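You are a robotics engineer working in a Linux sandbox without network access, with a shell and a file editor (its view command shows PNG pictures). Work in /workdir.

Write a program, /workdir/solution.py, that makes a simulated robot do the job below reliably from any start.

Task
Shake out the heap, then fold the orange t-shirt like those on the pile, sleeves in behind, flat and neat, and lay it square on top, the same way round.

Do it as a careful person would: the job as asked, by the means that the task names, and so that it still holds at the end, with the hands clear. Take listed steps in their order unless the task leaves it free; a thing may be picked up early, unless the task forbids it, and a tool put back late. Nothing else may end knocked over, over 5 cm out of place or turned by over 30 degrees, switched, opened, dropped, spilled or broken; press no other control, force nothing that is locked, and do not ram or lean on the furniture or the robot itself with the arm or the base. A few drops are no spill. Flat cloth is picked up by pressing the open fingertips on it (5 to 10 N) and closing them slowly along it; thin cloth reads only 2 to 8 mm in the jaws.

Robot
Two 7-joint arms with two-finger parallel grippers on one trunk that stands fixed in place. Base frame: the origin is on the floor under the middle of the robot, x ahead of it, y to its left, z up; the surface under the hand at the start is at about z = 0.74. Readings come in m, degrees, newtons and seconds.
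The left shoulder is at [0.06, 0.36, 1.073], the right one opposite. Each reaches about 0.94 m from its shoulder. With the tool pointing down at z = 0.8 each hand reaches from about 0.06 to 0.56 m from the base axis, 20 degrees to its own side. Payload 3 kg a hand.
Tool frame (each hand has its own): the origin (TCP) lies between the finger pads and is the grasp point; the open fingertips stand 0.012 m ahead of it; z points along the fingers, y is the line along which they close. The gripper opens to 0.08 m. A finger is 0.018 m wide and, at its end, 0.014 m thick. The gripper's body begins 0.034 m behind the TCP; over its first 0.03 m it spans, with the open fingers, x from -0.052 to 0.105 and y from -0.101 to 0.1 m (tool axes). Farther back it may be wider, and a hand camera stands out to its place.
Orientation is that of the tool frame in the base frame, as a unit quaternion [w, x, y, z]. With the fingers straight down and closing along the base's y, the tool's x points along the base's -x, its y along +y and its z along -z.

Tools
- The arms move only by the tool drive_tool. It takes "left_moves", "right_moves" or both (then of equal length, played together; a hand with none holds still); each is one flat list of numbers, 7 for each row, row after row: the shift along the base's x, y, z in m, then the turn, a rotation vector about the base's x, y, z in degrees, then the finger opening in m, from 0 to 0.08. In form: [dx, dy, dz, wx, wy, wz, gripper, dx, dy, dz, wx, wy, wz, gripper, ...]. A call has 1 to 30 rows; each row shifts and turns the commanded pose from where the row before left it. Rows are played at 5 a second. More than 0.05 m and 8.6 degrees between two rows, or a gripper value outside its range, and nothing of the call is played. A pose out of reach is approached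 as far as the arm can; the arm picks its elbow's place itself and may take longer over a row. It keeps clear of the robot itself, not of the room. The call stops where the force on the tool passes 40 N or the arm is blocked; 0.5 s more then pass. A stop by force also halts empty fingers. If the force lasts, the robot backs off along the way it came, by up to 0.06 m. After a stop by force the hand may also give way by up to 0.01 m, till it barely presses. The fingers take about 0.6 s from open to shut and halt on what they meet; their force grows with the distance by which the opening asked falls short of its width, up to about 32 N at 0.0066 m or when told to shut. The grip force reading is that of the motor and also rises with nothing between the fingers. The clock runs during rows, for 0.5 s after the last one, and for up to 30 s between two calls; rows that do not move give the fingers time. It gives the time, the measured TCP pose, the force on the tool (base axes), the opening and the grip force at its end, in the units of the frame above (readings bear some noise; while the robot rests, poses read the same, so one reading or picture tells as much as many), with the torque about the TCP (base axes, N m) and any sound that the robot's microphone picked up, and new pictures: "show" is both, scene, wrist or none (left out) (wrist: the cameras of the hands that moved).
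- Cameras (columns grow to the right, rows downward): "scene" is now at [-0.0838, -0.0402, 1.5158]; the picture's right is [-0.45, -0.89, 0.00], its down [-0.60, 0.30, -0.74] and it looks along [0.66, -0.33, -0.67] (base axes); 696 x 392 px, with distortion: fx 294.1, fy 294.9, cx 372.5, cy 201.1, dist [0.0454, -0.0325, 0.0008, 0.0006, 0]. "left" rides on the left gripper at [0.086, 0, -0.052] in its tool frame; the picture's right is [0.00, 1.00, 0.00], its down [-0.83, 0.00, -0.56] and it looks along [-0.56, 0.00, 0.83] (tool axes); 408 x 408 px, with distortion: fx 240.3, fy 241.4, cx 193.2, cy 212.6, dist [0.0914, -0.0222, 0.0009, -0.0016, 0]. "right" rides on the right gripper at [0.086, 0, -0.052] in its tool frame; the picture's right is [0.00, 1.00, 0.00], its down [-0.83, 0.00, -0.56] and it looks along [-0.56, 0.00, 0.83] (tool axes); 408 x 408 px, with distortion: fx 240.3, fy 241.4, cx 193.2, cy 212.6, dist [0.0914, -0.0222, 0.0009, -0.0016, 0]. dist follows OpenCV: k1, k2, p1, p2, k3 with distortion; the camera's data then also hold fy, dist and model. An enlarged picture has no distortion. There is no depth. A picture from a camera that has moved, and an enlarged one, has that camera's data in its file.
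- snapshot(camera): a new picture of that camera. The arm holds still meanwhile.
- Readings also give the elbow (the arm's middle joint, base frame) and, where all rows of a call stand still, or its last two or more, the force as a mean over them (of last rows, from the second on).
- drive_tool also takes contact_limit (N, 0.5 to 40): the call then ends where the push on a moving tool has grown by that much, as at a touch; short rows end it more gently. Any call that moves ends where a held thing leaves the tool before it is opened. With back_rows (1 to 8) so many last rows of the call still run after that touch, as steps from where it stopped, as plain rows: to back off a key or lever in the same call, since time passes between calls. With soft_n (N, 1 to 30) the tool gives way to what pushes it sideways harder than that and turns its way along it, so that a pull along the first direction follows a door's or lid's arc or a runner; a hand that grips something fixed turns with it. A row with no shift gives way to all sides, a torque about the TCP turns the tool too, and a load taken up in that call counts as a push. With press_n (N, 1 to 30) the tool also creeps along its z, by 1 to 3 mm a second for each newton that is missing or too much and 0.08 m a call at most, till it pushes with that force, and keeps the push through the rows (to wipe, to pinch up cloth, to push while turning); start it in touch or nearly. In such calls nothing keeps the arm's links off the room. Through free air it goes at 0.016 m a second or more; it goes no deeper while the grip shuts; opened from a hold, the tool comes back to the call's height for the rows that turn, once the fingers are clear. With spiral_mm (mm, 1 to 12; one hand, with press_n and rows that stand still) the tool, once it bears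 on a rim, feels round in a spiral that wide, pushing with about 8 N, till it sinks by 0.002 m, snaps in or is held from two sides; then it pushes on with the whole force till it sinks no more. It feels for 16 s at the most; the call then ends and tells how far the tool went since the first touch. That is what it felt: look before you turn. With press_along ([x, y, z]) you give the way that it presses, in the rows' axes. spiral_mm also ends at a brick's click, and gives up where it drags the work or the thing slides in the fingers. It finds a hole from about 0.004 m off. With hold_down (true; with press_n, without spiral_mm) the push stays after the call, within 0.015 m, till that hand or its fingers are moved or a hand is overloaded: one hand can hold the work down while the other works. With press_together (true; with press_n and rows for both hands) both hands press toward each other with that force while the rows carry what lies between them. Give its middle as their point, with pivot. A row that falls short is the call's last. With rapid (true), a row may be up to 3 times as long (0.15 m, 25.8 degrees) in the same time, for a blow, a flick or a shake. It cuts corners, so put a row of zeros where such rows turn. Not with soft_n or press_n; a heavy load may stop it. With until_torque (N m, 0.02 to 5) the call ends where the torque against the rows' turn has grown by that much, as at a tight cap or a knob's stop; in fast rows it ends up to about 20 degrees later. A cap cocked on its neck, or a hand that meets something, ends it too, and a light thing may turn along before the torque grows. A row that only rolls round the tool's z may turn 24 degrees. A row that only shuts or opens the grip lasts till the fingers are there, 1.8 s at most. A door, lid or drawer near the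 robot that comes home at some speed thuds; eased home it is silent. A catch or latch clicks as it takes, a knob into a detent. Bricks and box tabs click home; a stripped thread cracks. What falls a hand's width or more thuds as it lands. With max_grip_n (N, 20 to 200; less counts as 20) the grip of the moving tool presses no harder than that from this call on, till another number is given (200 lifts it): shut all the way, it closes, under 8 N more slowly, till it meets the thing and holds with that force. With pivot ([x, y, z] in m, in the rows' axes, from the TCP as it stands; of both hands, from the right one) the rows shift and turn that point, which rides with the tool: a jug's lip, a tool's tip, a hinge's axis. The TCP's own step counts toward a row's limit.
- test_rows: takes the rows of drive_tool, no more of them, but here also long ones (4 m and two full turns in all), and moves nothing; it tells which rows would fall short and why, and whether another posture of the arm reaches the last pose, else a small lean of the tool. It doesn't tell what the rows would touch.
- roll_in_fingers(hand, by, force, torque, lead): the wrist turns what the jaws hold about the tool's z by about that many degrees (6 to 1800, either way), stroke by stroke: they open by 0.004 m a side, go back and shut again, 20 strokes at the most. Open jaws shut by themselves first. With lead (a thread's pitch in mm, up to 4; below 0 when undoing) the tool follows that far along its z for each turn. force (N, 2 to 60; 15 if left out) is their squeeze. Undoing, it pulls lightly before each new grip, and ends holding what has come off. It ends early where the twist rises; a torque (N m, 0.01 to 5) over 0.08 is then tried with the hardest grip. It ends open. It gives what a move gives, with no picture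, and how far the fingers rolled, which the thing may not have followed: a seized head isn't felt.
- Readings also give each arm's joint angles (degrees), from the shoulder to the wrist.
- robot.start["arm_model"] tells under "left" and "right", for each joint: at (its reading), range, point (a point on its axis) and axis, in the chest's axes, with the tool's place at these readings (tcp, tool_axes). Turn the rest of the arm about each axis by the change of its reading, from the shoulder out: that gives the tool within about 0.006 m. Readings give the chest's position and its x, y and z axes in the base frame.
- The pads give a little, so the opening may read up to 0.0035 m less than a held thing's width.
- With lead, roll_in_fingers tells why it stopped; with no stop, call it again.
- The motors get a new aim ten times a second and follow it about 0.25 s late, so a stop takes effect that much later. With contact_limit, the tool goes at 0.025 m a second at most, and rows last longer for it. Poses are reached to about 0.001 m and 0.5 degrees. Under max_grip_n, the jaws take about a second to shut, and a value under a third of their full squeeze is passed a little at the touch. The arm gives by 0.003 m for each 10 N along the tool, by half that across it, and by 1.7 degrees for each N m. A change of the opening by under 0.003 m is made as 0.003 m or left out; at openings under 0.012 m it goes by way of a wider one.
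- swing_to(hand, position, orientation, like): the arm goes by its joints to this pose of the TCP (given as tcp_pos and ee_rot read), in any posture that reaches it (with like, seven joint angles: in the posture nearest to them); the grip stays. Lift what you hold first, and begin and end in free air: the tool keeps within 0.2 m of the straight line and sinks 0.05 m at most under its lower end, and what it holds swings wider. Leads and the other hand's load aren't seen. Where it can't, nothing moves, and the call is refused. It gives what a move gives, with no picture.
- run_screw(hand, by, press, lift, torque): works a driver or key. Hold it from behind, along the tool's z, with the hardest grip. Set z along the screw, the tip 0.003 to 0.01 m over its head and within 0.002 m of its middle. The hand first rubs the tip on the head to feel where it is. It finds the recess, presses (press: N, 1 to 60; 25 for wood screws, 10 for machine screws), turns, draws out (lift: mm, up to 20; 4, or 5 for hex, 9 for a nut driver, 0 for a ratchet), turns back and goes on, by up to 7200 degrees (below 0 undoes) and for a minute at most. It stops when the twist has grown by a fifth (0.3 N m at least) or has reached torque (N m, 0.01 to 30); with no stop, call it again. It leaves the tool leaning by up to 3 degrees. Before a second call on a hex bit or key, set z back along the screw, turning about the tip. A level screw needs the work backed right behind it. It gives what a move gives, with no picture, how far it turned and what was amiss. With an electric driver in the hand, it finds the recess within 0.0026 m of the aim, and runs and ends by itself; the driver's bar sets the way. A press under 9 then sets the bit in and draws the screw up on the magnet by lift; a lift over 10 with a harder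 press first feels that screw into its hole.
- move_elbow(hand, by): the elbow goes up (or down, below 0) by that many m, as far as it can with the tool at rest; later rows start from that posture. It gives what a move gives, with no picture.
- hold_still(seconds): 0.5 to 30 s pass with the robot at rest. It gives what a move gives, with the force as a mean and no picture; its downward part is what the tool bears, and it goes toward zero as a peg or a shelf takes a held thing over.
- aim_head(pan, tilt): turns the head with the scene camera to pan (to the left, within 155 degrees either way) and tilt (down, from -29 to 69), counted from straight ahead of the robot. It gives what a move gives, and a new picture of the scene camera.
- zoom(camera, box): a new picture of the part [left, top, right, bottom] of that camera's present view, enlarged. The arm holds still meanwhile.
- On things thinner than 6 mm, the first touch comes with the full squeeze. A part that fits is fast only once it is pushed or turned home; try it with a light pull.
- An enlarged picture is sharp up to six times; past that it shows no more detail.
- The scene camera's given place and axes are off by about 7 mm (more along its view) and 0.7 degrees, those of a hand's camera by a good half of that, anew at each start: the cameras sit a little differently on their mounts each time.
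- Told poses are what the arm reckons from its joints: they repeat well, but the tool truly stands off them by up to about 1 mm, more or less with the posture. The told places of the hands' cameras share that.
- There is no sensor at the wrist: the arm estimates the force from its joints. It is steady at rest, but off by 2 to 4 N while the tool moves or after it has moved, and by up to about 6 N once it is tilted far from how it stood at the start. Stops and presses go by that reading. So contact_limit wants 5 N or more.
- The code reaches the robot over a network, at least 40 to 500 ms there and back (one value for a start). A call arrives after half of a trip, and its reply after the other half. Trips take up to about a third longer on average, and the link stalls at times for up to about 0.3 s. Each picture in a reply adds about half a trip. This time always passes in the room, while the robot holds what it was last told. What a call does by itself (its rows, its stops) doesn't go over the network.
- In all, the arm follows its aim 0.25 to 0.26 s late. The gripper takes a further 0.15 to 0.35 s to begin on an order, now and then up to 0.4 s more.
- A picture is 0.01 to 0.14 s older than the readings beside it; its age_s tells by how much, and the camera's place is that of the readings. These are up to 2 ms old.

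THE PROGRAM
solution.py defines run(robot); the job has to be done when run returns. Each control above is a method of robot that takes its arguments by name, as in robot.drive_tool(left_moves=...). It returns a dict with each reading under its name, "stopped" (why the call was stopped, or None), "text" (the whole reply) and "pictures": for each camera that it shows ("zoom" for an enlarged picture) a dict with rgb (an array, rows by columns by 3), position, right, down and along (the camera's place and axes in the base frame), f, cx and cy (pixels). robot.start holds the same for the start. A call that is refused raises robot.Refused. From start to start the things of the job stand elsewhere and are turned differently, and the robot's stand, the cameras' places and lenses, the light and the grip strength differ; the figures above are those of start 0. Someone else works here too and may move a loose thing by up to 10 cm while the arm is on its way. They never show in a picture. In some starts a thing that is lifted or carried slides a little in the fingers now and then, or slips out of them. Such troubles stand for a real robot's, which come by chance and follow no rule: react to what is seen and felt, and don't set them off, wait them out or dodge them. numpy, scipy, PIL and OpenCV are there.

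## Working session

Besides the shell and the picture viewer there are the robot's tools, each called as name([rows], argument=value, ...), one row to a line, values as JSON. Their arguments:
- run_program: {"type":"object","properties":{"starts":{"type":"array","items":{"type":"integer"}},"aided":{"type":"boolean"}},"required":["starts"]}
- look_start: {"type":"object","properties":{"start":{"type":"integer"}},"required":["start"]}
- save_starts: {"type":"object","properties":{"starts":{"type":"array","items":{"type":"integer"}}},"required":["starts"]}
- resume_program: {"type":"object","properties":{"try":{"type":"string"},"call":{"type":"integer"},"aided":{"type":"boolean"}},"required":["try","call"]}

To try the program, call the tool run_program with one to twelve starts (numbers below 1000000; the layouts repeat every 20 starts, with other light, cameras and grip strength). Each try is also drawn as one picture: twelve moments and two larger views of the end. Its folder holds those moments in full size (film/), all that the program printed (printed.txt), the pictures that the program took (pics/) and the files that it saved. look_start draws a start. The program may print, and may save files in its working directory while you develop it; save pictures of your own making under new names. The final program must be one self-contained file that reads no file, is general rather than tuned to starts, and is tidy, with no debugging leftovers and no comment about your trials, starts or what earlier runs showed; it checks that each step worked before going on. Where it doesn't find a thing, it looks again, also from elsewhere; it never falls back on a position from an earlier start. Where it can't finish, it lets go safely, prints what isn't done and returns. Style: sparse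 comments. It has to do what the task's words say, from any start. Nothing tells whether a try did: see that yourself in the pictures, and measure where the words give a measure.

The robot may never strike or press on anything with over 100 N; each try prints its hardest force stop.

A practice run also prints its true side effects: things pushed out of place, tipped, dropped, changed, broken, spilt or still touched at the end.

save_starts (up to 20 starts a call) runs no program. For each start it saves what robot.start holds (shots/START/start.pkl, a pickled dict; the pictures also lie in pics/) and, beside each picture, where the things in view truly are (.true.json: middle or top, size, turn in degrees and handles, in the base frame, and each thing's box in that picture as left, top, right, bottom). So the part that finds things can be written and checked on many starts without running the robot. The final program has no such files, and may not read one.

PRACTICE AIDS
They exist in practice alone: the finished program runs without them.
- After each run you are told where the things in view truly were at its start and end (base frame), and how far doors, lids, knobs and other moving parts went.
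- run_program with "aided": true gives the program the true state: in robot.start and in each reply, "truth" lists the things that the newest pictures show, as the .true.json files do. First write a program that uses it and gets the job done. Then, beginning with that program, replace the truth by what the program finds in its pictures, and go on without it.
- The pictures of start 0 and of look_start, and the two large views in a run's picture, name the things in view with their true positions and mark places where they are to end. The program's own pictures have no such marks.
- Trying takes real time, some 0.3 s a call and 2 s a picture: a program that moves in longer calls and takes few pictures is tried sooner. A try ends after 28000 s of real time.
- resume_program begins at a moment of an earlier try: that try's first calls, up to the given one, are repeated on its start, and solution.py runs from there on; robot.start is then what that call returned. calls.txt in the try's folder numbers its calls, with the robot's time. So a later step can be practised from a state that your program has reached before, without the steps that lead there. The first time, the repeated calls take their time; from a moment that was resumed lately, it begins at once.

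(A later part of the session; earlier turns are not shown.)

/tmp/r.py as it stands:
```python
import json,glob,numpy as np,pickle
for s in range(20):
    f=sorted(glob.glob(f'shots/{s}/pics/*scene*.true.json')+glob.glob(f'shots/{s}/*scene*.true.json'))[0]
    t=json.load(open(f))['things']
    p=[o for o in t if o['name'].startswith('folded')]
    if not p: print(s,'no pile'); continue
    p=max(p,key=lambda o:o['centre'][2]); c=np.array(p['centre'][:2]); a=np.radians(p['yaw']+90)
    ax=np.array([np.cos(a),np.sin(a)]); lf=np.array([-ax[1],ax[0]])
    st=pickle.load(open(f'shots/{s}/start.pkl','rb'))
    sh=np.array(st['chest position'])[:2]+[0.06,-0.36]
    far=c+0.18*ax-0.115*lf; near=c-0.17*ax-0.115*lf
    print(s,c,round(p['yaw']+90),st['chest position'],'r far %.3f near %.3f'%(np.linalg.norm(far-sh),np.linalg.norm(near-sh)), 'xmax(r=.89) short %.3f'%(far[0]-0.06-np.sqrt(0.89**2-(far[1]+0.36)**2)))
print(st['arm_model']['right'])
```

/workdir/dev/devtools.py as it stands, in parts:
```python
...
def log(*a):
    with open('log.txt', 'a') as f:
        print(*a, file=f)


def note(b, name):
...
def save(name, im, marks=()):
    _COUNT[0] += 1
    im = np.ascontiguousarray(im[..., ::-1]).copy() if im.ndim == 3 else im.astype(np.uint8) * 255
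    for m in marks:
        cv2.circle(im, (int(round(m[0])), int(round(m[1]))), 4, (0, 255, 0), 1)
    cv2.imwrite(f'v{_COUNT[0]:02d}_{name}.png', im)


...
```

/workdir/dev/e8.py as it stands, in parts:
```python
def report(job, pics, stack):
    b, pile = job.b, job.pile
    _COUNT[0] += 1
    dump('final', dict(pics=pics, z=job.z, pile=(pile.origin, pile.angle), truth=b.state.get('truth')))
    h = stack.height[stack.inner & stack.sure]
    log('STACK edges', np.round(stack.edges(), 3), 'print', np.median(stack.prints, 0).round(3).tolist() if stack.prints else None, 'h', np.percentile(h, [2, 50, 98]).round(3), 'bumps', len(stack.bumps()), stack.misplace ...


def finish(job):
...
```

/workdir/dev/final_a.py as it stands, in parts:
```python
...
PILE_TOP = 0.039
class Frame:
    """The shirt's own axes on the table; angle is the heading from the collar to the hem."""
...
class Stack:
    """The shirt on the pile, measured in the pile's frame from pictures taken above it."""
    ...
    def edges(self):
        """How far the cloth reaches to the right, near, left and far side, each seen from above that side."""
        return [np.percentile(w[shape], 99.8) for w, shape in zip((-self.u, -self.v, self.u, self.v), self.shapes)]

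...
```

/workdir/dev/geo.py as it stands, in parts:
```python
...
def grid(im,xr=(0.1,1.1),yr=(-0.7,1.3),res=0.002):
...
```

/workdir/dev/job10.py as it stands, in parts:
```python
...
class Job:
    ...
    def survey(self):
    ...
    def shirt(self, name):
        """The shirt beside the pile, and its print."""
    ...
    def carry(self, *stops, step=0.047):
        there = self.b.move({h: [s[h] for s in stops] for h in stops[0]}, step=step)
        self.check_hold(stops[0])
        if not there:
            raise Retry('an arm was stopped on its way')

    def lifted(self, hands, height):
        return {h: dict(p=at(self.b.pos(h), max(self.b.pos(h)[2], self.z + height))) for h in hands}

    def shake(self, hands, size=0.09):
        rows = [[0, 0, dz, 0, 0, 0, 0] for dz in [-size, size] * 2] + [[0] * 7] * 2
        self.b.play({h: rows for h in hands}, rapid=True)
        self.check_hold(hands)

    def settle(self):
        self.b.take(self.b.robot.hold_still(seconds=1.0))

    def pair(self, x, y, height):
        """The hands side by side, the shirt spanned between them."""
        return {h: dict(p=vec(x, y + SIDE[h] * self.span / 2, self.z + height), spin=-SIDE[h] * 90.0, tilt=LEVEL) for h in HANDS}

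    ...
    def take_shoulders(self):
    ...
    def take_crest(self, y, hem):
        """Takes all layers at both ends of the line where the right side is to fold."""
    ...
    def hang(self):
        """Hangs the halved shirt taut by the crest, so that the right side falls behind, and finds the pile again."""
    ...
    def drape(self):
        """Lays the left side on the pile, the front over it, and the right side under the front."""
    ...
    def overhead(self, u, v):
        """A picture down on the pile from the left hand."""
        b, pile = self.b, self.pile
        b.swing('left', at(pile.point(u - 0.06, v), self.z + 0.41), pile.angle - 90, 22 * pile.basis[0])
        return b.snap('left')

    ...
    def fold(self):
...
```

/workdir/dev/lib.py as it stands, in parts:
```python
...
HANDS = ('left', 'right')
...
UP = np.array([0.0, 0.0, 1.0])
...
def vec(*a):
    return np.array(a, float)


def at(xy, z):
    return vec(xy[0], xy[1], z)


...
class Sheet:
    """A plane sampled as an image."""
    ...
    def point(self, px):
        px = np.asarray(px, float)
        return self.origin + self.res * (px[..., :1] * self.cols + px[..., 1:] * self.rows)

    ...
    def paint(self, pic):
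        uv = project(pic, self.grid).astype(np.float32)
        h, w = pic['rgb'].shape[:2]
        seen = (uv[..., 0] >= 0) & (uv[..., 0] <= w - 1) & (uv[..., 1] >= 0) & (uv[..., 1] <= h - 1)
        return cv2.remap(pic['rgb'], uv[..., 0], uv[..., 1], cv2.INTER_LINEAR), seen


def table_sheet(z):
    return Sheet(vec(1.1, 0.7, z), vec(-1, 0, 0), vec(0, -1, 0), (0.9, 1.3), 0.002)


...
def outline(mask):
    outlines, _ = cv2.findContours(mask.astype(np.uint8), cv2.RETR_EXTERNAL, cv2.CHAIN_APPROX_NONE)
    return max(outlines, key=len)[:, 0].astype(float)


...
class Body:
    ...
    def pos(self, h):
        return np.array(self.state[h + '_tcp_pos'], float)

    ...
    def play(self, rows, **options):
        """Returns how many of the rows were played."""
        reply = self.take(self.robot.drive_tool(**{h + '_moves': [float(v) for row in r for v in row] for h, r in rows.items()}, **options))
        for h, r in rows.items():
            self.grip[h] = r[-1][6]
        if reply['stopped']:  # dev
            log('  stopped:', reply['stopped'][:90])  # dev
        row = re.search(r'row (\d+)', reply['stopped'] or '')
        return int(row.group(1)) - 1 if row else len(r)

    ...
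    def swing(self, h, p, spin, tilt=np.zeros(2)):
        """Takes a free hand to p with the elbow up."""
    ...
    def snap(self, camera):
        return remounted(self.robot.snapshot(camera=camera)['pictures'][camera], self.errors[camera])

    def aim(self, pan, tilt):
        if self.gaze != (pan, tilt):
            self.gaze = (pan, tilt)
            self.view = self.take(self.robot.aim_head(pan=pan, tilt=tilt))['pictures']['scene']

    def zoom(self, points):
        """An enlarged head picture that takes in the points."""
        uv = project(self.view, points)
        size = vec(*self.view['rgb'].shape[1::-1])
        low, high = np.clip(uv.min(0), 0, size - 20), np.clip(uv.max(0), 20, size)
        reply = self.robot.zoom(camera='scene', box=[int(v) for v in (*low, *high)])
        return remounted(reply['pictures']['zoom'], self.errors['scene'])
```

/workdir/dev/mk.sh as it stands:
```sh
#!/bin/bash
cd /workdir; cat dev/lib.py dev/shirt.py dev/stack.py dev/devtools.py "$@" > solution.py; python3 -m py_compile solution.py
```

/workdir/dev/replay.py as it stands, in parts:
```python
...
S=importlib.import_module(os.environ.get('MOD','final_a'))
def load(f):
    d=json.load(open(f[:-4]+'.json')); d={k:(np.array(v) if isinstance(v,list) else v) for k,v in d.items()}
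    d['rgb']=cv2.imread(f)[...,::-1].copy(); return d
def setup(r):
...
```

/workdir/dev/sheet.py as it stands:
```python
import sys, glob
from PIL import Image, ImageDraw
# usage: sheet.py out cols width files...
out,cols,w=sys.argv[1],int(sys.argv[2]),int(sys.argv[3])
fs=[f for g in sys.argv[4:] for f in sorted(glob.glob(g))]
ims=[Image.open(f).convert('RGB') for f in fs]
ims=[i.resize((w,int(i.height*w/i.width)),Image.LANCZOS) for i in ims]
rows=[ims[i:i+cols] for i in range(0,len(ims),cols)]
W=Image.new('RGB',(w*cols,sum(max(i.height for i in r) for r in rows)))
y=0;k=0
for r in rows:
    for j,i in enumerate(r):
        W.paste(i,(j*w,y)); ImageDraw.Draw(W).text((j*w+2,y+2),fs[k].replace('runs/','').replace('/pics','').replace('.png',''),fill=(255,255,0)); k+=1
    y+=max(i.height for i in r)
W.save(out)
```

View /tmp/s1.png

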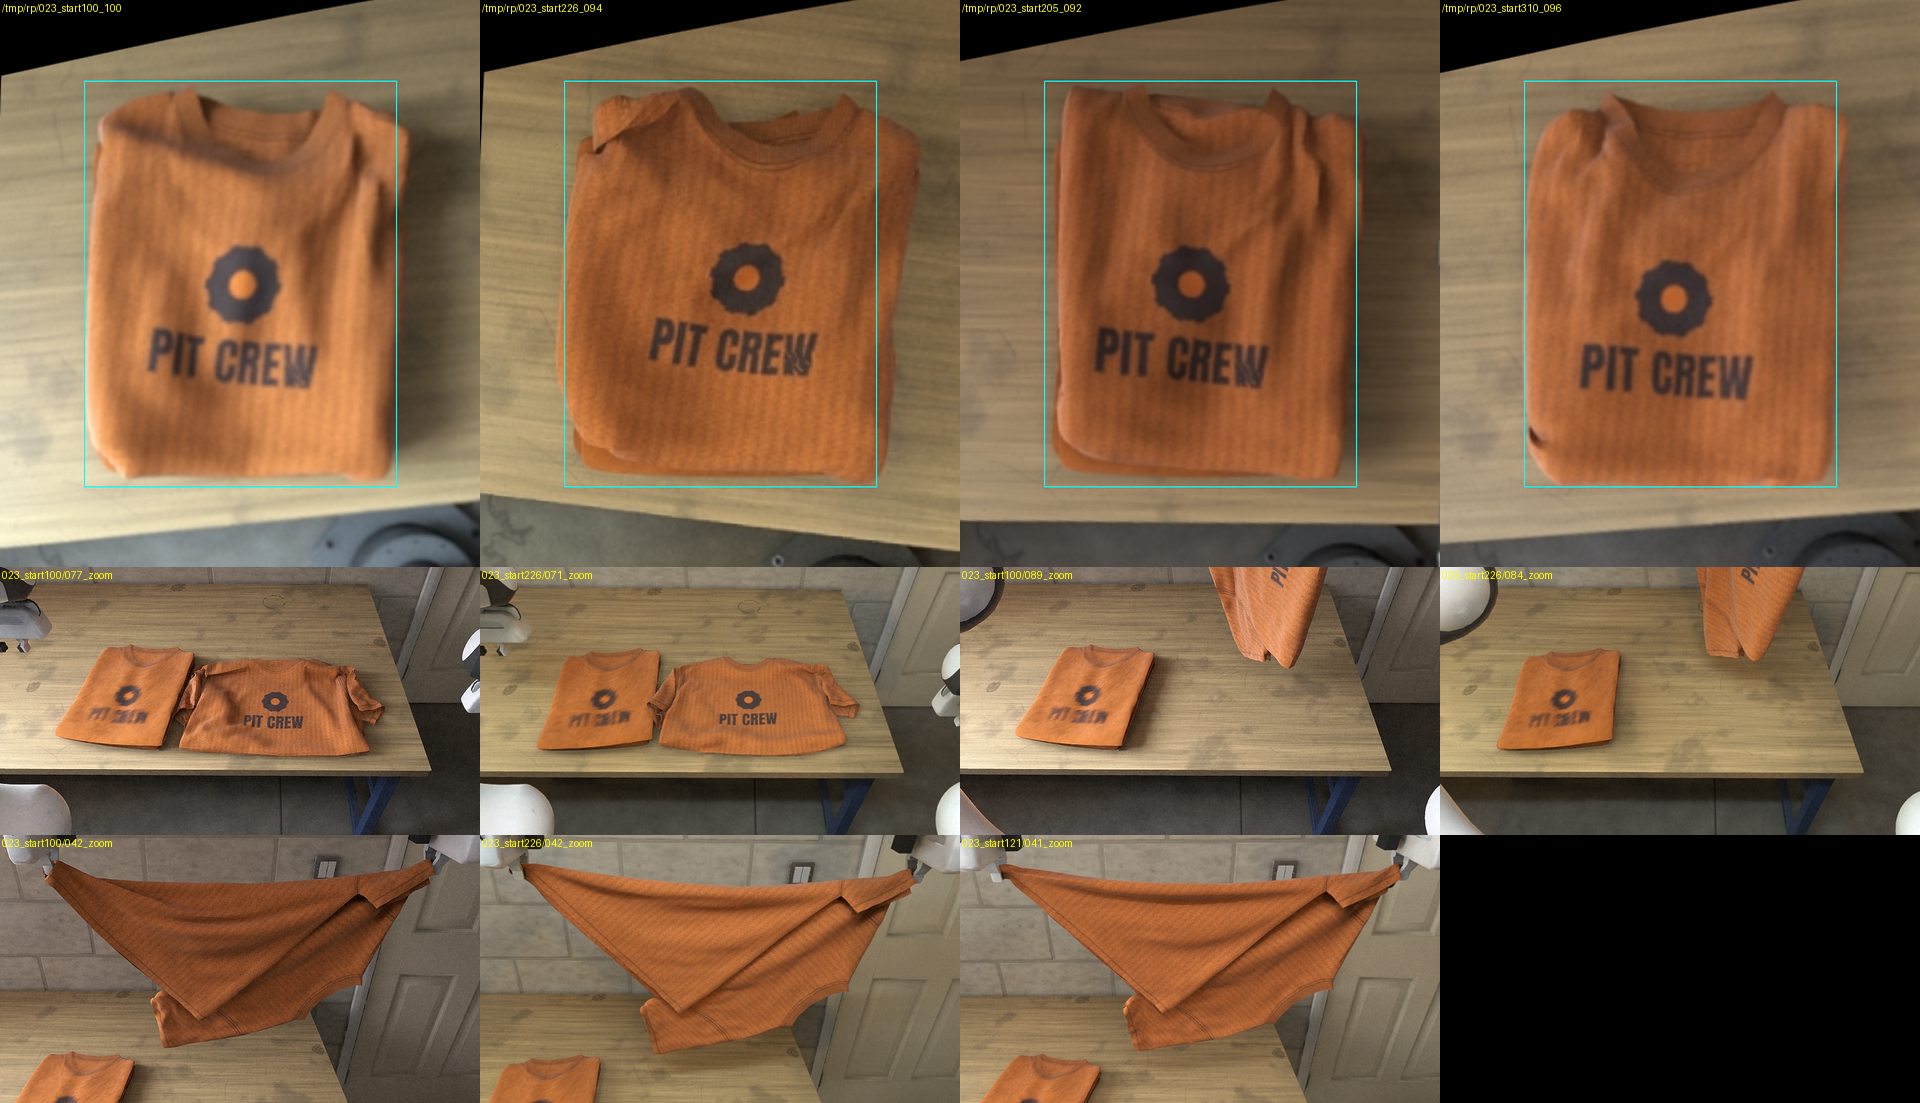

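```bash
cd /workdir; cat > dev/mkresume2.py <<'E'
import sys; sys.path.insert(0,'/workdir/dev')
from replay import *
j=setup(sys.argv[1])
print(f'''

def resume(robot):
    job = Job(robot)
    job.b.errors = {{n: vec(*e) for n, e in {({n:e.round(5).tolist() for n,e in j.errors.items()})}.items()}}
    job.z, job.wood = {float(j.z)}, {float(j.wood)}
    job.sheet = table_sheet(job.z)
    job.xy = job.sheet.grid[..., :2]
    job.edges = vec(*{j.edges.tolist()})
    job.top = (job.xy > job.edges + 0.02).all(-1) & (job.xy[..., 0] < 1.0)
    job.pile = Frame(vec(*{j.pile.origin.tolist()}), {float(j.pile.angle)})
    job.pile_y = {float(j.pile_y)}
    job.spot = vec(*{j.spot.tolist()})
    job.pile_mask = np.zeros(job.top.shape, np.uint8)
    cv2.fillPoly(job.pile_mask, [np.int32({S.outline(j.pile_mask)[::12].astype(int).tolist()})], 1)
    job.pile_mask = job.pile_mask > 0
    return job
''')
E
python3 dev/mkresume2.py runs/023_start163 > dev/r.py; cat > dev/e10.py <<'E'


def run(robot):
    job = resume(robot)
    b = job.b
    job.take_shoulders()
    y = float(np.clip(job.pile_y - 0.235, -0.035, 0.01))
    job.carry(job.lifted(HANDS, 0.2))
    job.shirt('lifted')
    job.carry(job.pair(0.58, y, 0.74))
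    b.aim(0, 28)
    for k in range(2):
        sheet = Sheet(vec(0.58, y + 0.35, job.z + 0.8), -UP, vec(0, -1, 0), (0.8, 0.7), 0.001)
        save('hanging', sheet.paint(b.zoom(sheet.point([[0, 0], [700, 0], [0, 800], [700, 800]])))[0])
        note(b, 'hanging')
        for h in HANDS:
            save('wrist', b.snap(h)['rgb'])
        if not k:
            job.shake(HANDS)
            job.settle()
E
dev/mk.sh dev/job10.py dev/r.py dev/e10.py
```

```text
(no output)
```

resume_program(try="023_start163", call=43, aided=true)

```text
start 163: the program ran to its end; ended at 109 s after 19 calls; force stops 0; side effects: work tee is still touched; picture: runs/024_start163/film.png
truly, at the start (base frame, m): orange t-shirt middle [0.632, -0.167, 0.784], its own corners (two of the hem, then the upper outer ends) [[0.538, -0.175, 0.743], [0.642, -0.149, 0.742], [0.551, -0.292, 0.752], [0.563, -0.108, 0.741]], the middle of its top edge [0.741, -0.199, 0.744], 12% lying open; folded orange t-shirt middle [0.57, 0.335, 0.769], turned -95.0 degrees; folded orange t-shirt middle [0.586, 0.332, 0.749], turned -98.0 degrees
truly, at the end (base frame, m): orange t-shirt middle [0.586, -0.034, 1.211], its own corners (two of the hem, then the upper outer ends) [[0.571, 0.203, 0.862], [0.591, -0.246, 0.865], [0.534, -0.224, 1.332], [0.548, 0.156, 1.324]], the middle of its top edge [0.621, -0.044, 1.426], 12% lying open
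```

```bash
cd /workdir; cat runs/024_start163/log.txt | cut -c1-200; python3 dev/sheet.py /tmp/s1.png 4 480 'runs/024_start163/v*.png'
```

```text
[86.0] shoulder: l [0.378, 0.41, 0.887] o=0.0602 r [0.421, -0.55, 0.941] o=0.0605
      joints [-9, -17, 0, 170, 0, 27, -98] [-28, -12, 0, 153, 0, 38, -28] force [0.6, 0.9, 0.0] [1.4, 3.4, 1.6]
      truth [[0.386, 0.426, 0.744], [0.618, 0.121, 0.742], [0.35, -0.337, 0.755], [0.782, 0.142, 0.741]] neck [0.636, -0.2, 0.742] open 0.62 top 0.79
collar [ 0.652 -0.214] 132 0.0016 0.0018
[96.1] pinched: l [0.747, -0.025, 0.756] o=0.002 r [0.456, -0.29, 0.754] o=0.0027
      joints [28, 72, 2, 49, -2, 58, -107] [-1, 22, 6, 152, -20, 6, -18] force [0.6, 2.3, 7.4] [-1.2, 4.6, 9.0]
      truth [[0.381, 0.428, 0.75], [0.621, 0.12, 0.742], [0.351, -0.338, 0.752], [0.786, 0.132, 0.741]] neck [0.637, -0.201, 0.742] open 0.63 top 0.79
[98.3] lifted: l [0.746, -0.024, 0.941] o=0.002 r [0.455, -0.29, 0.941] o=0.0027
      joints [27, 52, 4, 60, -3, 66, -108] [-9, -14, 20, 154, 7, 38, -38] force [1.7, 0.3, -0.5] [-0.8, 2.7, 1.1]
      truth [[0.377, 0.387, 0.772], [0.629, 0.121, 0.742], [0.476, -0.358, 0.807], [0.794, 0.02, 0.791]] neck [0.622, -0.193, 0.891] open 0.49 top 0.946
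[103.4] hanging: l [0.58, 0.159, 1.482] o=0.002 r [0.58, -0.229, 1.482] o=0.0027
      joints [22, -3, 0, 69, 0, 87, -69] [-2, -4, 14, 69, 2, 91, -76] force [2.1, -0.5, 0.9] [0.6, 2.7, -0.9]
      truth [[0.57, 0.205, 0.863], [0.592, -0.242, 0.866], [0.534, -0.221, 1.333], [0.548, 0.166, 1.323]] neck [0.622, -0.044, 1.427] open 0.12 top 1.487
[108.7] hanging: l [0.58, 0.159, 1.482] o=0.002 r [0.58, -0.229, 1.482] o=0.0027
      joints [25, -3, -4, 69, -1, 86, -68] [-1, -4, 13, 69, 2, 91, -76] force [0.9, 1.1, 0.0] [-0.6, -0.2, 0.0]
      truth [[0.572, 0.203, 0.862], [0.591, -0.246, 0.865], [0.536, -0.217, 1.333], [0.548, 0.156, 1.324]] neck [0.621, -0.044, 1.426] open 0.12 top 1.486
```

View /tmp/s1.png

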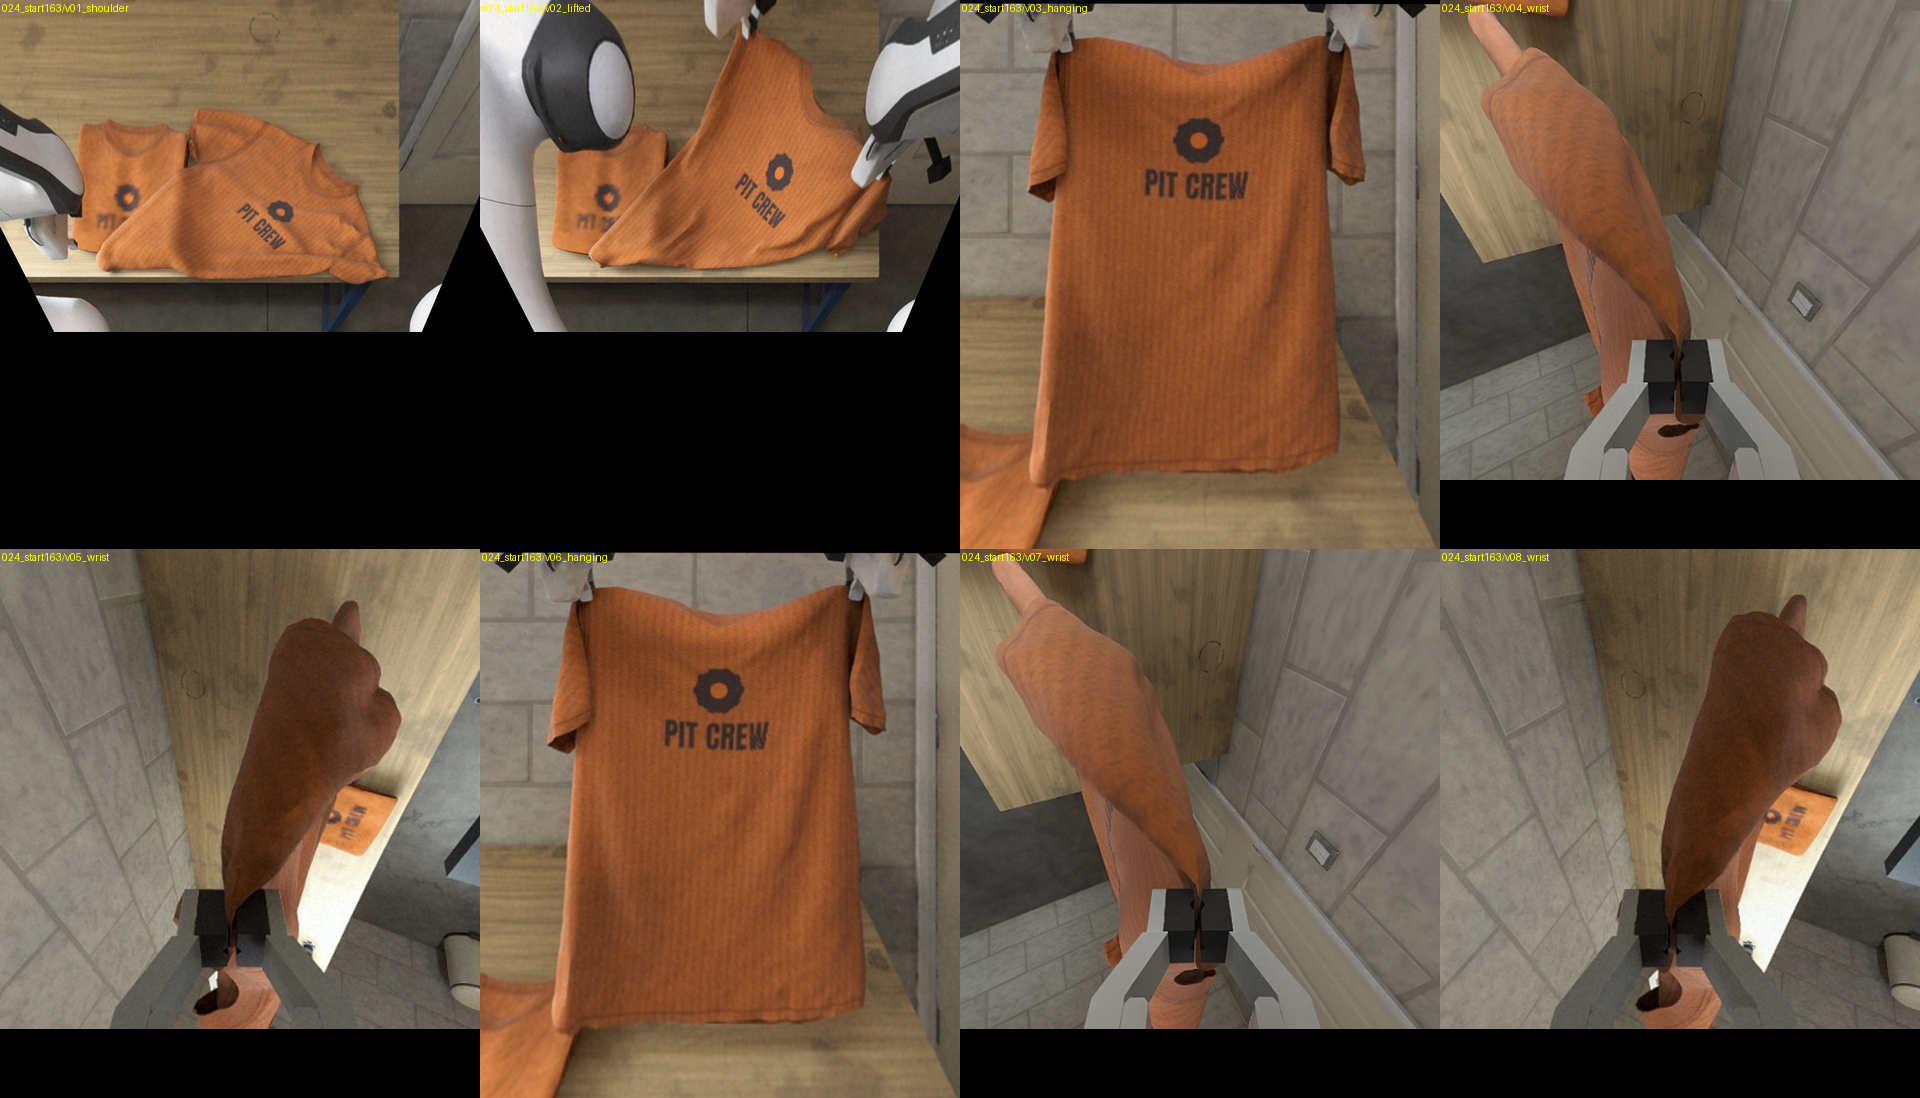

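```bash
cd /workdir; dev/mk.sh dev/job10.py dev/e8.py; cp solution.py dev/dev_a.py; cat > dev/relog.py <<'E'
# relog.py run : feeds a run's recorded pictures through the logging build (kinematics faked), first attempt only
import sys,os; sys.path.insert(0,'/workdir/dev'); os.environ.setdefault('MOD','dev_a')
run=os.path.abspath(sys.argv[1]); out='/tmp/rl/'+run.split('/')[-1]; os.makedirs(out,exist_ok=True)
import fakerun
os.chdir(out)
for f in os.listdir('.'): os.remove(f)
from replay import *
fs=sorted(glob.glob(run+'/pics/*.png'),key=lambda f:int(os.path.basename(f).split('_')[0]))
class R(fakerun.R):
    def __init__(s):
        super().__init__(); s.start=dict(s.start); s.start['pictures']={os.path.basename(f)[4:-4]:load(f) for f in fs[:3]}; s.q=fs[3:]; del s.s['truth']
    def pop(s,kind):
        f=s.q.pop(0); assert kind in f,(kind,f); return dict(s.s,pictures={kind:load(f)})
    def aim_head(s,**k): return s.pop('scene')
    def snapshot(s,camera): return s.pop(camera)
    def zoom(s,**k): return s.pop('zoom')
S.dump=lambda *a:None
j=S.Job(R()); j.survey()
try: j.fold()
except S.Retry as e: S.log('RETRY',e)
E
ls -d runs/023_* | xargs -P 6 -n 1 sh -c 'python3 dev/relog.py $0 2>&1 | tail -1'; for d in /tmp/rl/023*; do echo "== $d"; grep -E "^(pile|hem|short|halved:|STACK|RETRY)" $d/log.txt | awk '!/^STACK/ || !n++' | awk '!/^pile/ || !m++' | cut -c1-110; done
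```

```text
AssertionError: ('scene', '/workdir/runs/023_start205/pics/092_left.png')
AssertionError: ('scene', '/workdir/runs/023_start100/pics/100_left.png')
AssertionError: ('scene', '/workdir/runs/023_start142/pics/088_left.png')
AssertionError: ('scene', '/workdir/runs/023_start184/pics/096_left.png')
AssertionError: ('scene', '/workdir/runs/023_start121/pics/092_left.png')
AssertionError: ('scene', '/workdir/runs/023_start226/pics/094_left.png')
AssertionError: ('scene', '/workdir/runs/023_start247/pics/089_left.png')
AssertionError: ('scene', '/workdir/runs/023_start331/pics/092_left.png')
AssertionError: ('scene', '/workdir/runs/023_start268/pics/091_left.png')
AssertionError: ('scene', '/workdir/runs/023_start289/pics/094_left.png')
AssertionError: ('scene', '/workdir/runs/023_start310/pics/096_left.png')
== /tmp/rl/023_start100
pile [0.5824 0.3696] -5.72
hem 0.692 skew 0.008
short -0.001
halved: fold 0.388 half 0.374 by hem 0.379 skew 0.004 badge 0.005 turn -3.1
== /tmp/rl/023_start121
pile [0.5952 0.3644] -11.22
hem 0.696 skew 0.01
short 0.003
halved: fold 0.39 half 0.375 by hem 0.377 skew 0.01 badge 0.006 turn -2.4
== /tmp/rl/023_start142
pile [0.5842 0.3595] -9.32
hem 0.69 skew 0.024
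short -0.007
halved: fold 0.392 half 0.361 by hem 0.385 skew 0.006 badge 0.011 turn -3.9
== /tmp/rl/023_start163
pile [0.5713 0.3342] -4.62
hem 0.694 skew 0.036
hem 0.688 skew 0.04
hem 0.696 skew 0.036
RETRY the hem did not come to lie straight
== /tmp/rl/023_start184
pile [0.5857 0.362 ] -8.97
hem 0.688 skew 0.004
short -0.003
halved: fold 0.386 half 0.375 by hem 0.381 skew 0.002 badge 0.003 turn -0.1
== /tmp/rl/023_start205
pile [0.5801 0.359 ] 0.57
hem 0.686 skew 0.018
short 0.001
halved: fold 0.38 half 0.377 by hem 0.377 skew 0.016 badge 0.005 turn -1.9
== /tmp/rl/023_start226
pile [0.5801 0.3806] 6.87
hem 0.708 skew 0.006
short 0.001
halved: fold 0.4 half 0.38 by hem 0.375 skew 0.002 badge 0.004 turn 0.8
== /tmp/rl/023_start247
pile [0.5852 0.3359] 3.76
hem 0.696 skew 0.016
short -0.007
halved: fold 0.398 half 0.365 by hem 0.385 skew -0.004 badge 0.008 turn -3.0
== /tmp/rl/023_start268
pile [0.5763 0.3902] 4.9
hem 0.686 skew 0.0
short -0.005
halved: fold 0.386 half 0.369 by hem 0.383 skew -0.004 badge 0.008 turn -0.5
== /tmp/rl/023_start289
pile [0.5681 0.391 ] 5.6
hem 0.69 skew 0.014
short -0.003
halved: fold 0.388 half 0.372 by hem 0.381 skew 0.002 badge 0.006 turn -1.0
== /tmp/rl/023_start310
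pile [0.5846 0.3835] -4.14
hem 0.708 skew 0.004
short 0.003
halved: fold 0.4 half 0.372 by hem 0.375 skew 0.0 badge 0.013 turn -5.0
== /tmp/rl/023_start331
pile [0.5889 0.3689] -4.23
hem 0.698 skew 0.008
short -0.005
halved: fold 0.398 half 0.368 by hem 0.383 skew -0.002 badge 0.006 turn -3.2
```

```bash
cd /workdir; python3 dev/mkresume2.py runs/023_start226 > dev/r.py; sed -n 56,80p runs/023_start226/calls.txt | tr '\n' ';' | sed 's/drive_tool/d/g'; cat > dev/e10.py <<'E'


def watch(job):
    b, pile = job.b, job.pile
    old = b.move

    def move(*a, **k):
        out = old(*a, **k)
        if job.on_pile or b.pos('left')[1] > 0.1:
            save('drape', b.zoom([at(pile.point(u, v), job.z + h) for u in (-0.3, 0.25) for v in (-0.22, 0.25) for h in (0, 0.3)])['rgb'])
            note(b, 'drape')
        return out
    b.move = move


def run(robot):
    job = resume(robot)
    b = job.b
    y = float(np.clip(job.pile_y - 0.235, -0.035, 0.01))
    b.aim(0, 45)
    job.take_crest(y, 0.708)
    job.hang()
    b.aim(25, 38)
    watch(job)
    job.drape()
    del b.move
    pics = [job.overhead(u, v) for u, v in ((-0.11, 0), (0, -0.12), (0.12, 0), (0, 0.1))]
    report(job, pics, Stack(job.pile, job.z + PILE_TOP, pics))
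    job.b.swing('left', vec(0.35, 0.8, job.z + 0.3), 0.0)
    finish(job)
E
dev/mk.sh dev/job10.py dev/e8.py dev/r.py dev/e10.py
```

```text
56 119.8 s d;57 122.0 s swing_to;58 124.6 s swing_to;59 124.7 s zoom;60 129.4 s d;61 139.1 s d;62 142.1 s d;63 143.4 s d;64 151.6 s d;65 152.4 s d;66 156.2 s d;67 157.0 s d;68 158.8 s d;69 159.0 s zoom;70 162.0 s d;71 163.7 s hold_still;72 168.1 s d;73 171.7 s d;74 174.4 s d;75 177.0 s swing_to;76 180.1 s swing_to;77 180.3 s snapshot;78 182.8 s swing_to;79 182.9 s snapshot;80 185.1 s swing_to;
```

resume_program(try="023_start226", call=58, aided=true)

```text
start 226: the program ran to its end; ended at 203 s after 36 calls; force stops 0; side effects: none; picture: runs/025_start226/film.png
truly, at the start (base frame, m): orange t-shirt middle [0.632, -0.167, 0.784], its own corners (two of the hem, then the upper outer ends) [[0.538, -0.175, 0.743], [0.642, -0.149, 0.742], [0.551, -0.292, 0.752], [0.563, -0.108, 0.741]], the middle of its top edge [0.741, -0.199, 0.744], 12% lying open; folded orange t-shirt middle [0.58, 0.381, 0.769], turned -83.0 degrees; folded orange t-shirt middle [0.595, 0.393, 0.749], turned -86.0 degrees
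truly, at the end (base frame, m): orange t-shirt middle [0.578, 0.369, 0.793], its own corners (two of the hem, then the upper outer ends) [[0.693, 0.414, 0.784], [0.668, 0.313, 0.799], [0.641, 0.388, 0.795], [0.657, 0.355, 0.788]], the middle of its top edge [0.756, 0.362, 0.781], 31% lying open
```

```bash
cd /workdir; grep -v joints runs/025_start226/log.txt | cut -c1-200; python3 dev/sheet.py /tmp/s1.png 4 480 'runs/025_start226/v*.png'
```

```text
[125.8] halved: l [0.5, 0.55, 0.99] o=0.0351 r [0.4, -0.5, 0.88] o=0.0347
      truth [[0.677, 0.22, 0.746], [0.667, -0.23, 0.741], [0.566, -0.229, 0.772], [0.536, 0.202, 0.768]] neck [0.713, -0.018, 0.745] open 0.45 top 0.807
halved: fold 0.4 half 0.38 by hem 0.375 skew 0.002 badge 0.004 turn 0.8
[144.7] pinched: l [0.688, -0.16, 0.758] o=0.0043 r [0.425, -0.152, 0.758] o=0.0082
      truth [[0.684, 0.19, 0.746], [0.665, -0.223, 0.742], [0.558, -0.223, 0.772], [0.542, 0.19, 0.763]] neck [0.717, -0.052, 0.745] open 0.42 top 0.783
[158.2] pinched: l [0.68, -0.158, 0.758] o=0.007 r [0.424, -0.153, 0.767] o=0.0078
      truth [[0.699, 0.166, 0.746], [0.663, -0.211, 0.741], [0.557, -0.222, 0.773], [0.557, 0.179, 0.763]] neck [0.725, -0.077, 0.744] open 0.41 top 0.785
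pile [0.5809 0.3806] 6.62
[167.3] face: l [0.703, 0.007, 1.319] o=0.0066 r [0.497, -0.166, 1.32] o=0.0074
      truth [[0.734, -0.03, 0.965], [0.685, -0.022, 1.255], [0.7, -0.085, 1.154], [0.671, -0.031, 0.864]] neck [0.749, 0.042, 1.219] open 0.09 top 1.344
[171.6] drape: l [0.745, 0.273, 1.306] o=0.0066 r [0.477, 0.242, 1.304] o=0.0074
      truth [[0.744, 0.269, 0.95], [0.715, 0.263, 1.242], [0.692, 0.228, 1.134], [0.688, 0.318, 0.856]] neck [0.801, 0.286, 1.208] open 0.12 top 1.332
[177.9] drape: l [0.698, 0.556, 1.015] o=0.0066 r [0.435, 0.485, 1.015] o=0.007
      truth [[0.691, 0.418, 0.789], [0.664, 0.546, 0.954], [0.645, 0.483, 0.851], [0.655, 0.356, 0.792]] neck [0.746, 0.557, 0.911] open 0.16 top 1.041
[181.8] drape: l [0.706, 0.275, 0.813] o=0.0066 r [0.436, 0.244, 0.814] o=0.007
      truth [[0.693, 0.414, 0.784], [0.669, 0.312, 0.798], [0.641, 0.388, 0.796], [0.657, 0.355, 0.788]] neck [0.756, 0.363, 0.781] open 0.29 top 0.836
[181.8] placed: l [0.706, 0.275, 0.813] o=0.0066 r [0.436, 0.244, 0.814] o=0.007
      truth [[0.693, 0.414, 0.784], [0.669, 0.312, 0.798], [0.641, 0.388, 0.796], [0.657, 0.355, 0.788]] neck [0.756, 0.363, 0.781] open 0.29 top 0.836
[184.6] drape: l [0.715, 0.205, 0.892] o=0.0355 r [0.444, 0.173, 0.893] o=0.0351
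      truth [[0.693, 0.414, 0.784], [0.668, 0.313, 0.799], [0.641, 0.388, 0.795], [0.657, 0.355, 0.788]] neck [0.756, 0.362, 0.781] open 0.31 top 0.825
STACK edges [0.164 0.176 0.14  0.19 ] print [-0.016, 0.007, -6.746] h [0.012 0.026 0.04 ] bumps 5 the shirt does not lie square on the pile the shirt does not lie flat
RESULT {'corners': [[0.124, -0.153], [-0.135, -0.177], [-0.153, 0.159], [0.129, 0.174]], 'own_corners': [[0.02, 0.115], [-0.077, 0.079], [0.0, 0.061], [-0.034, 0.073]], 'neck': [-0.039, 0.172]} top 0.
```

View /tmp/s1.png

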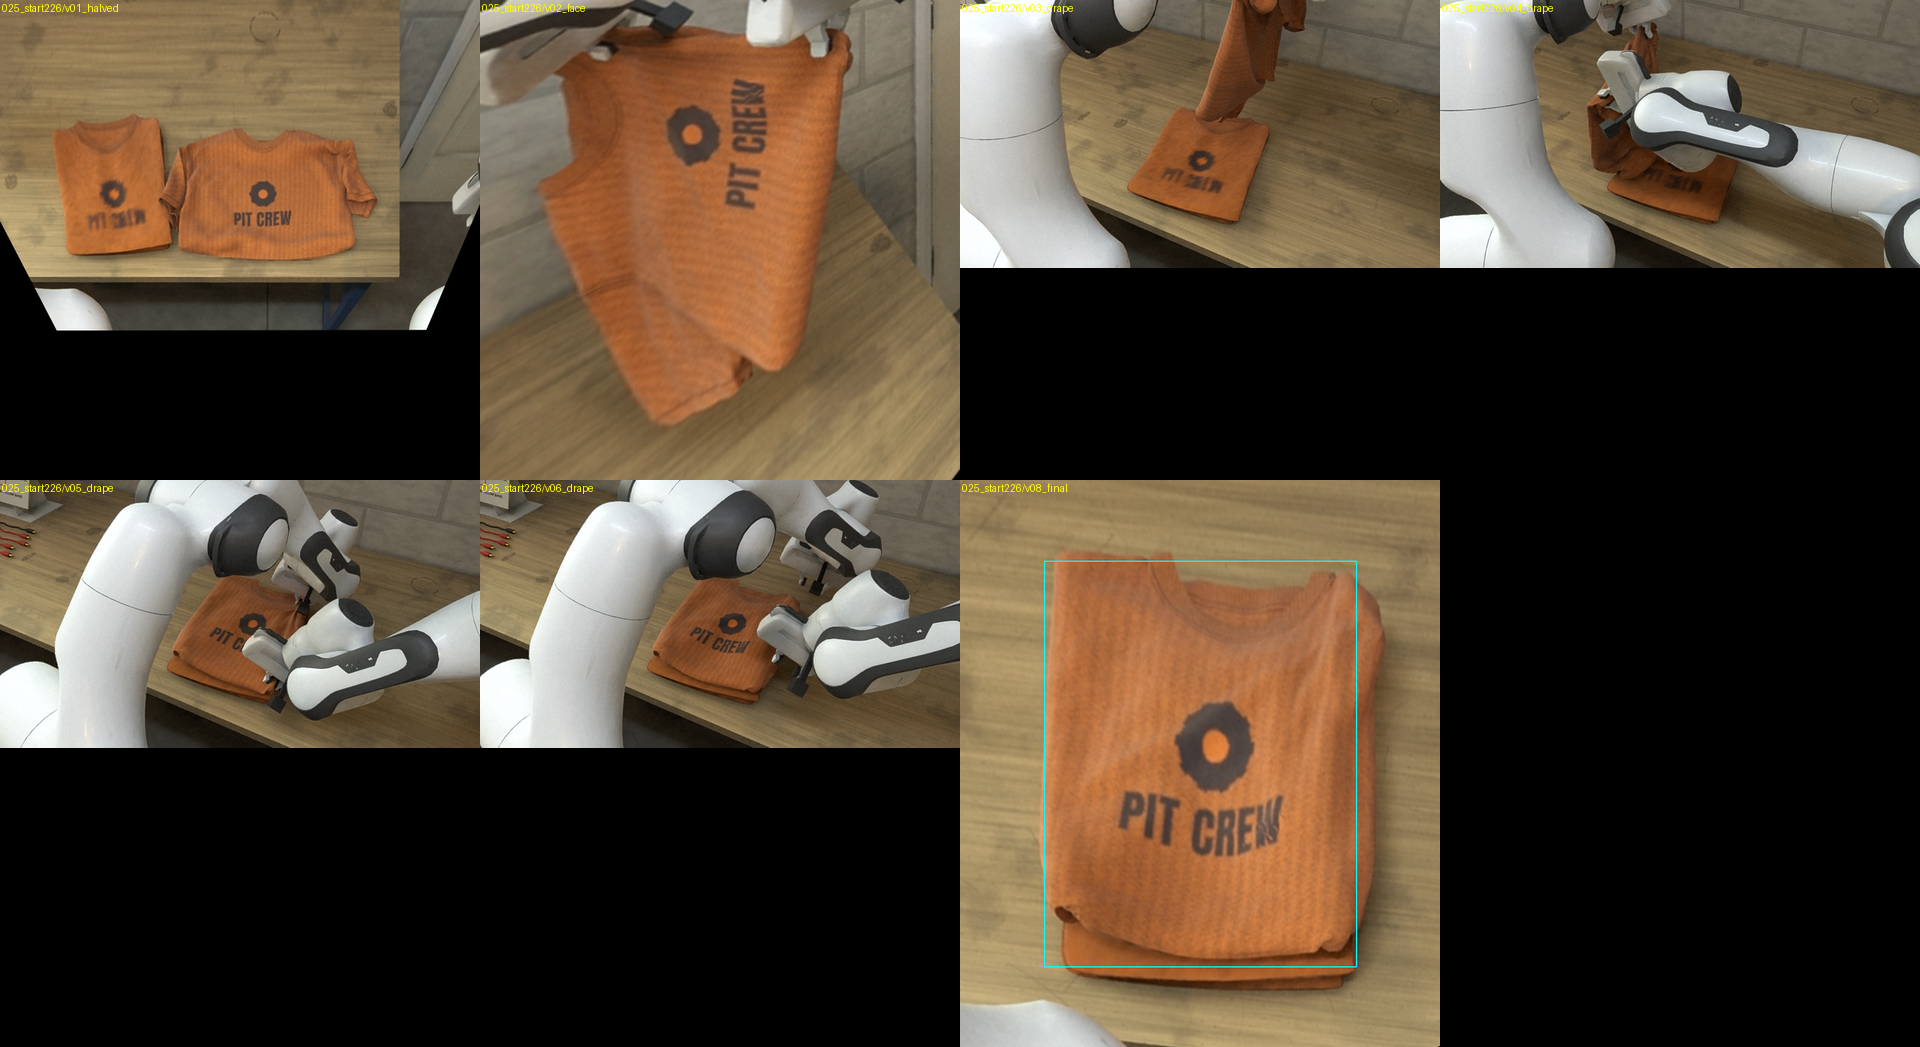

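```bash
cd /workdir; python3 - <<'E'
import glob,re
for r in sorted(glob.glob('runs/023_*')):
    C=[l.split() for l in open(r+'/calls.txt')]; C=[(int(c[0]),float(c[1]),c[3]) for c in C if c[0].isdigit()]
    s=''.join({'drive_tool':'d','swing_to':'s','zoom':'z','snapshot':'p','aim_head':'a','hold_still':'h'}[c[2]] for c in C)
    out=[]
    for m in re.finditer(r'(?<=d)sszd+z',s):
        i=m.start()+3; out.append([round(C[k][1]-C[k-1][1],1) for k in range(i,m.end()-1)])
    sh=[]
    for m in re.finditer(r'dszsd+z',s):
        i=m.start()+4; sh.append([round(C[k][1]-C[k-1][1],1) for k in range(i,m.end()-1)])
    print(r[-8:],'crest',out[:2],'\n          shoulders',sh[:1])
E
for r in runs/020_* runs/021_* runs/022_*; do echo "$r $(grep -E '^hem|^halved:|pinched|STACK' $r/log.txt | awk '/^hem/{h=$2} /^halved:/{f=1;printf "| hem %s fold %s turn %s :",h,$3,$NF} f&&/pinched/{gsub(/[\[\],]/,"");printf " (x %s L %s R %s)",$4,$7,$12} f&&/STACK/{f=0; sub(/.*print/,""); sub(/ h .*/,""); printf " -> %s",$0}')"; done | cut -c1-260
```

```text
start100 crest [[5.8, 9.5, 2.7, 2.1, 8.2, 1.0, 3.9, 0.9, 2.0], [6.1, 10.0, 2.0, 1.5, 10.0, 0.9, 3.8, 0.9, 1.9]] 
          shoulders [[3.1, 4.1, 2.0, 1.3, 3.7, 1.0, 4.5, 2.4, 2.6, 5.8]]
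start121 crest [[5.8, 3.4, 5.7, 0.8, 4.0, 0.7, 1.8]] 
          shoulders [[3.2, 8.1, 2.1, 4.2, 2.2, 2.4, 5.8]]
start142 crest [[5.1, 9.4, 0.8, 3.9, 1.0, 1.8]] 
          shoulders [[2.7, 4.2, 0.7, 4.2, 2.3, 1.7, 5.0]]
start163 crest [] 
          shoulders [[2.6, 4.4, 0.8, 5.0, 2.3, 1.7, 5.0]]
start184 crest [[6.1, 8.7, 1.2, 4.1, 1.1, 2.1]] 
          shoulders [[2.8, 4.9, 1.0, 4.7, 2.5, 2.0, 5.3]]
start205 crest [[5.9, 13.6, 1.0, 4.1, 0.9, 2.0]] 
          shoulders [[2.9, 8.0, 1.6, 4.3, 2.5, 2.6, 6.0]]
start226 crest [[4.7, 9.7, 3.0, 1.3, 8.2, 0.8, 3.8, 0.8, 1.8], [4.9, 10.0, 2.5, 1.3, 8.5, 0.8, 3.9, 0.9, 1.8]] 
          shoulders [[2.8, 7.7, 1.5, 4.2, 2.4, 1.8, 5.2]]
start247 crest [[5.1, 9.7, 0.8, 3.6, 0.9, 1.8]] 
          shoulders [[2.6, 2.6, 0.8, 4.1, 2.2, 2.4, 5.7]]
start268 crest [[4.8, 8.6, 0.8, 3.7, 0.8, 1.8]] 
          shoulders [[2.8, 2.4, 1.5, 4.5, 2.3, 1.7, 5.0]]
start289 crest [[5.9, 9.5, 1.2, 4.8, 1.1, 2.1]] 
          shoulders [[3.1, 8.1, 1.1, 4.6, 2.6, 2.7, 6.0]]
start310 crest [[4.8, 4.3, 5.9, 0.9, 3.6, 1.0, 1.9]] 
          shoulders [[3.5, 4.4, 0.9, 4.2, 2.4, 2.7, 5.1]]
start331 crest [[5.0, 9.1, 1.7, 4.0, 0.9, 1.9]] 
          shoulders [[2.9, 7.5, 1.4, 5.2, 3.2, 2.5, 5.8]]
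runs/020_start14 | hem 0.702 fold 0.404 turn -3.9 : (x 0.684 L o=0.0067 R o=0.0073)
runs/020_start4 | hem 0.7 fold 0.404 turn -2.4 : (x 0.682 L o=0.0084 R o=0.008)
runs/020_start5 | hem 0.69 fold 0.398 turn -1.5 : (x 0.669 L o=0.0076 R o=0.0065)
runs/020_start6 | hem 0.702 fold 0.404 turn -2.1 : (x 0.682 L o=0.0088 R o=0.0063) (x 0.45 L o=0.0798 R o=0.0053)
runs/021_start0 | hem 0.686 fold 0.376 turn -2.1 : (x 0.667 L o=0.0074 R o=0.0075) ->  [0.0, -0.013, -0.783]
runs/021_start11 
runs/021_start13 | hem 0.688 fold 0.392 turn -0.2 : (x 0.668 L o=0.0083 R o=0.007) ->  [-0.004, -0.027, 0.26]
runs/021_start15 
runs/021_start16 | hem 0.704 fold 0.4 turn -5.1 : (x 0.685 L o=0.0068 R o=0.0094) ->  [-0.008, -0.008, -0.103]
runs/021_start2 | hem 0.694 fold 0.392 turn -1.9 : (x 0.675 L o=0.0056 R o=0.0053) (x 0.673 L o=0.0056 R o=0.0063) ->  [-0.007, -0.034, 2.256]
runs/021_start8 | hem 0.684 fold 0.376 turn -1.9 : (x 0.662 L o=0.0067 R o=0.0067) ->  [0.007, -0.008, -1.786]
runs/021_start9 | hem 0.704 fold 0.398 turn 0.4 : (x 0.684 L o=0.0086 R o=0.0079) ->  [0.0, -0.016, -0.457]
runs/022_start10 | hem 0.7 fold 0.396 turn -2.8 : (x 0.679 L o=0.007 R o=0.0081) ->  [0.007, -0.028, 2.609]
runs/022_start11 | hem 0.702 fold 0.396 turn -0.4 : (x 0.681 L o=0.0074 R o=0.007) ->  [0.002, -0.026, 3.659]
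runs/022_start12 | hem 0.69 fold 0.386 turn -1.4 : (x 0.67 L o=0.0085 R o=0.0085) ->  [0.001, -0.015, -0.664]
runs/022_start13 
runs/022_start17 | hem 0.694 fold 0.388 turn 1.5 : (x 0.675 L o=0.0082 R o=0.0078) ->  [0.006, -0.005, -3.745]| hem 0.706 fold 0.398 turn -2.4 : (x 0.687 L o=0.0071 R o=0.0082) ->  [-0.0, -0.018, -0.005]
runs/022_start18 | hem 0.692 fold 0.386 turn -3.3 : (x 0.672 L o=0.0079 R o=0.009) ->  [0.004, -0.008, -0.058]
runs/022_start19 | hem 0.674 fold 0.378 turn -25.9 : (x 0.45 L o=0.08 R o=0.0044) (x 0.526 L o=0.0065 R o=0.0042) (x 0.698 L o=0.0023 R o=0.0027)| hem 0.688 fold 0.382 turn -2.6 : (x 0.67 L o=0.008 R o=0.0086) ->  [0.007, -0.022, -3.527]
runs/022_start7 | hem 0.682 fold 0.382 turn -0.6 : (x 0.66 L o=0.0055 R o=0.0092) ->  [-0.01, -0.029, 1.051]
```

```bash
cd /workdir; cat > dev/e10.py <<'E'


def run(robot):
    global FOUR_LAYERS
    FOUR_LAYERS = 0.003
    job = resume(robot)
    b = job.b
    y = float(np.clip(job.pile_y - 0.235, -0.035, 0.01))
    b.aim(0, 45)
    job.take_crest(y, 0.708)
    job.hang()
    save('wrist', b.snap('left')['rgb'])
    job.drape()
    pics = [job.overhead(u, v) for u, v in ((-0.11, 0), (0, -0.12), (0.12, 0), (0, 0.1))]
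    report(job, pics, Stack(job.pile, job.z + PILE_TOP, pics))
    job.b.swing('left', vec(0.35, 0.8, job.z + 0.3), 0.0)
    finish(job)
E
dev/mk.sh dev/job10.py dev/e8.py dev/r.py dev/e10.py
```

```text
(no output)
```

resume_program(try="023_start226", call=58, aided=true)

```text
start 226: the program ran to its end; ended at 190 s after 29 calls; force stops 0; side effects: none; picture: runs/026_start226/film.png
truly, at the start (base frame, m): orange t-shirt middle [0.632, -0.167, 0.784], its own corners (two of the hem, then the upper outer ends) [[0.538, -0.175, 0.743], [0.642, -0.149, 0.742], [0.551, -0.292, 0.752], [0.563, -0.108, 0.741]], the middle of its top edge [0.741, -0.199, 0.744], 12% lying open; folded orange t-shirt middle [0.58, 0.381, 0.769], turned -83.0 degrees; folded orange t-shirt middle [0.595, 0.393, 0.749], turned -86.0 degrees
truly, at the end (base frame, m): orange t-shirt middle [0.555, 0.38, 0.794], its own corners (two of the hem, then the upper outer ends) [[0.636, 0.38, 0.787], [0.66, 0.356, 0.796], [0.652, 0.426, 0.793], [0.621, 0.336, 0.787]], the middle of its top edge [0.743, 0.396, 0.781], 30% lying open
```

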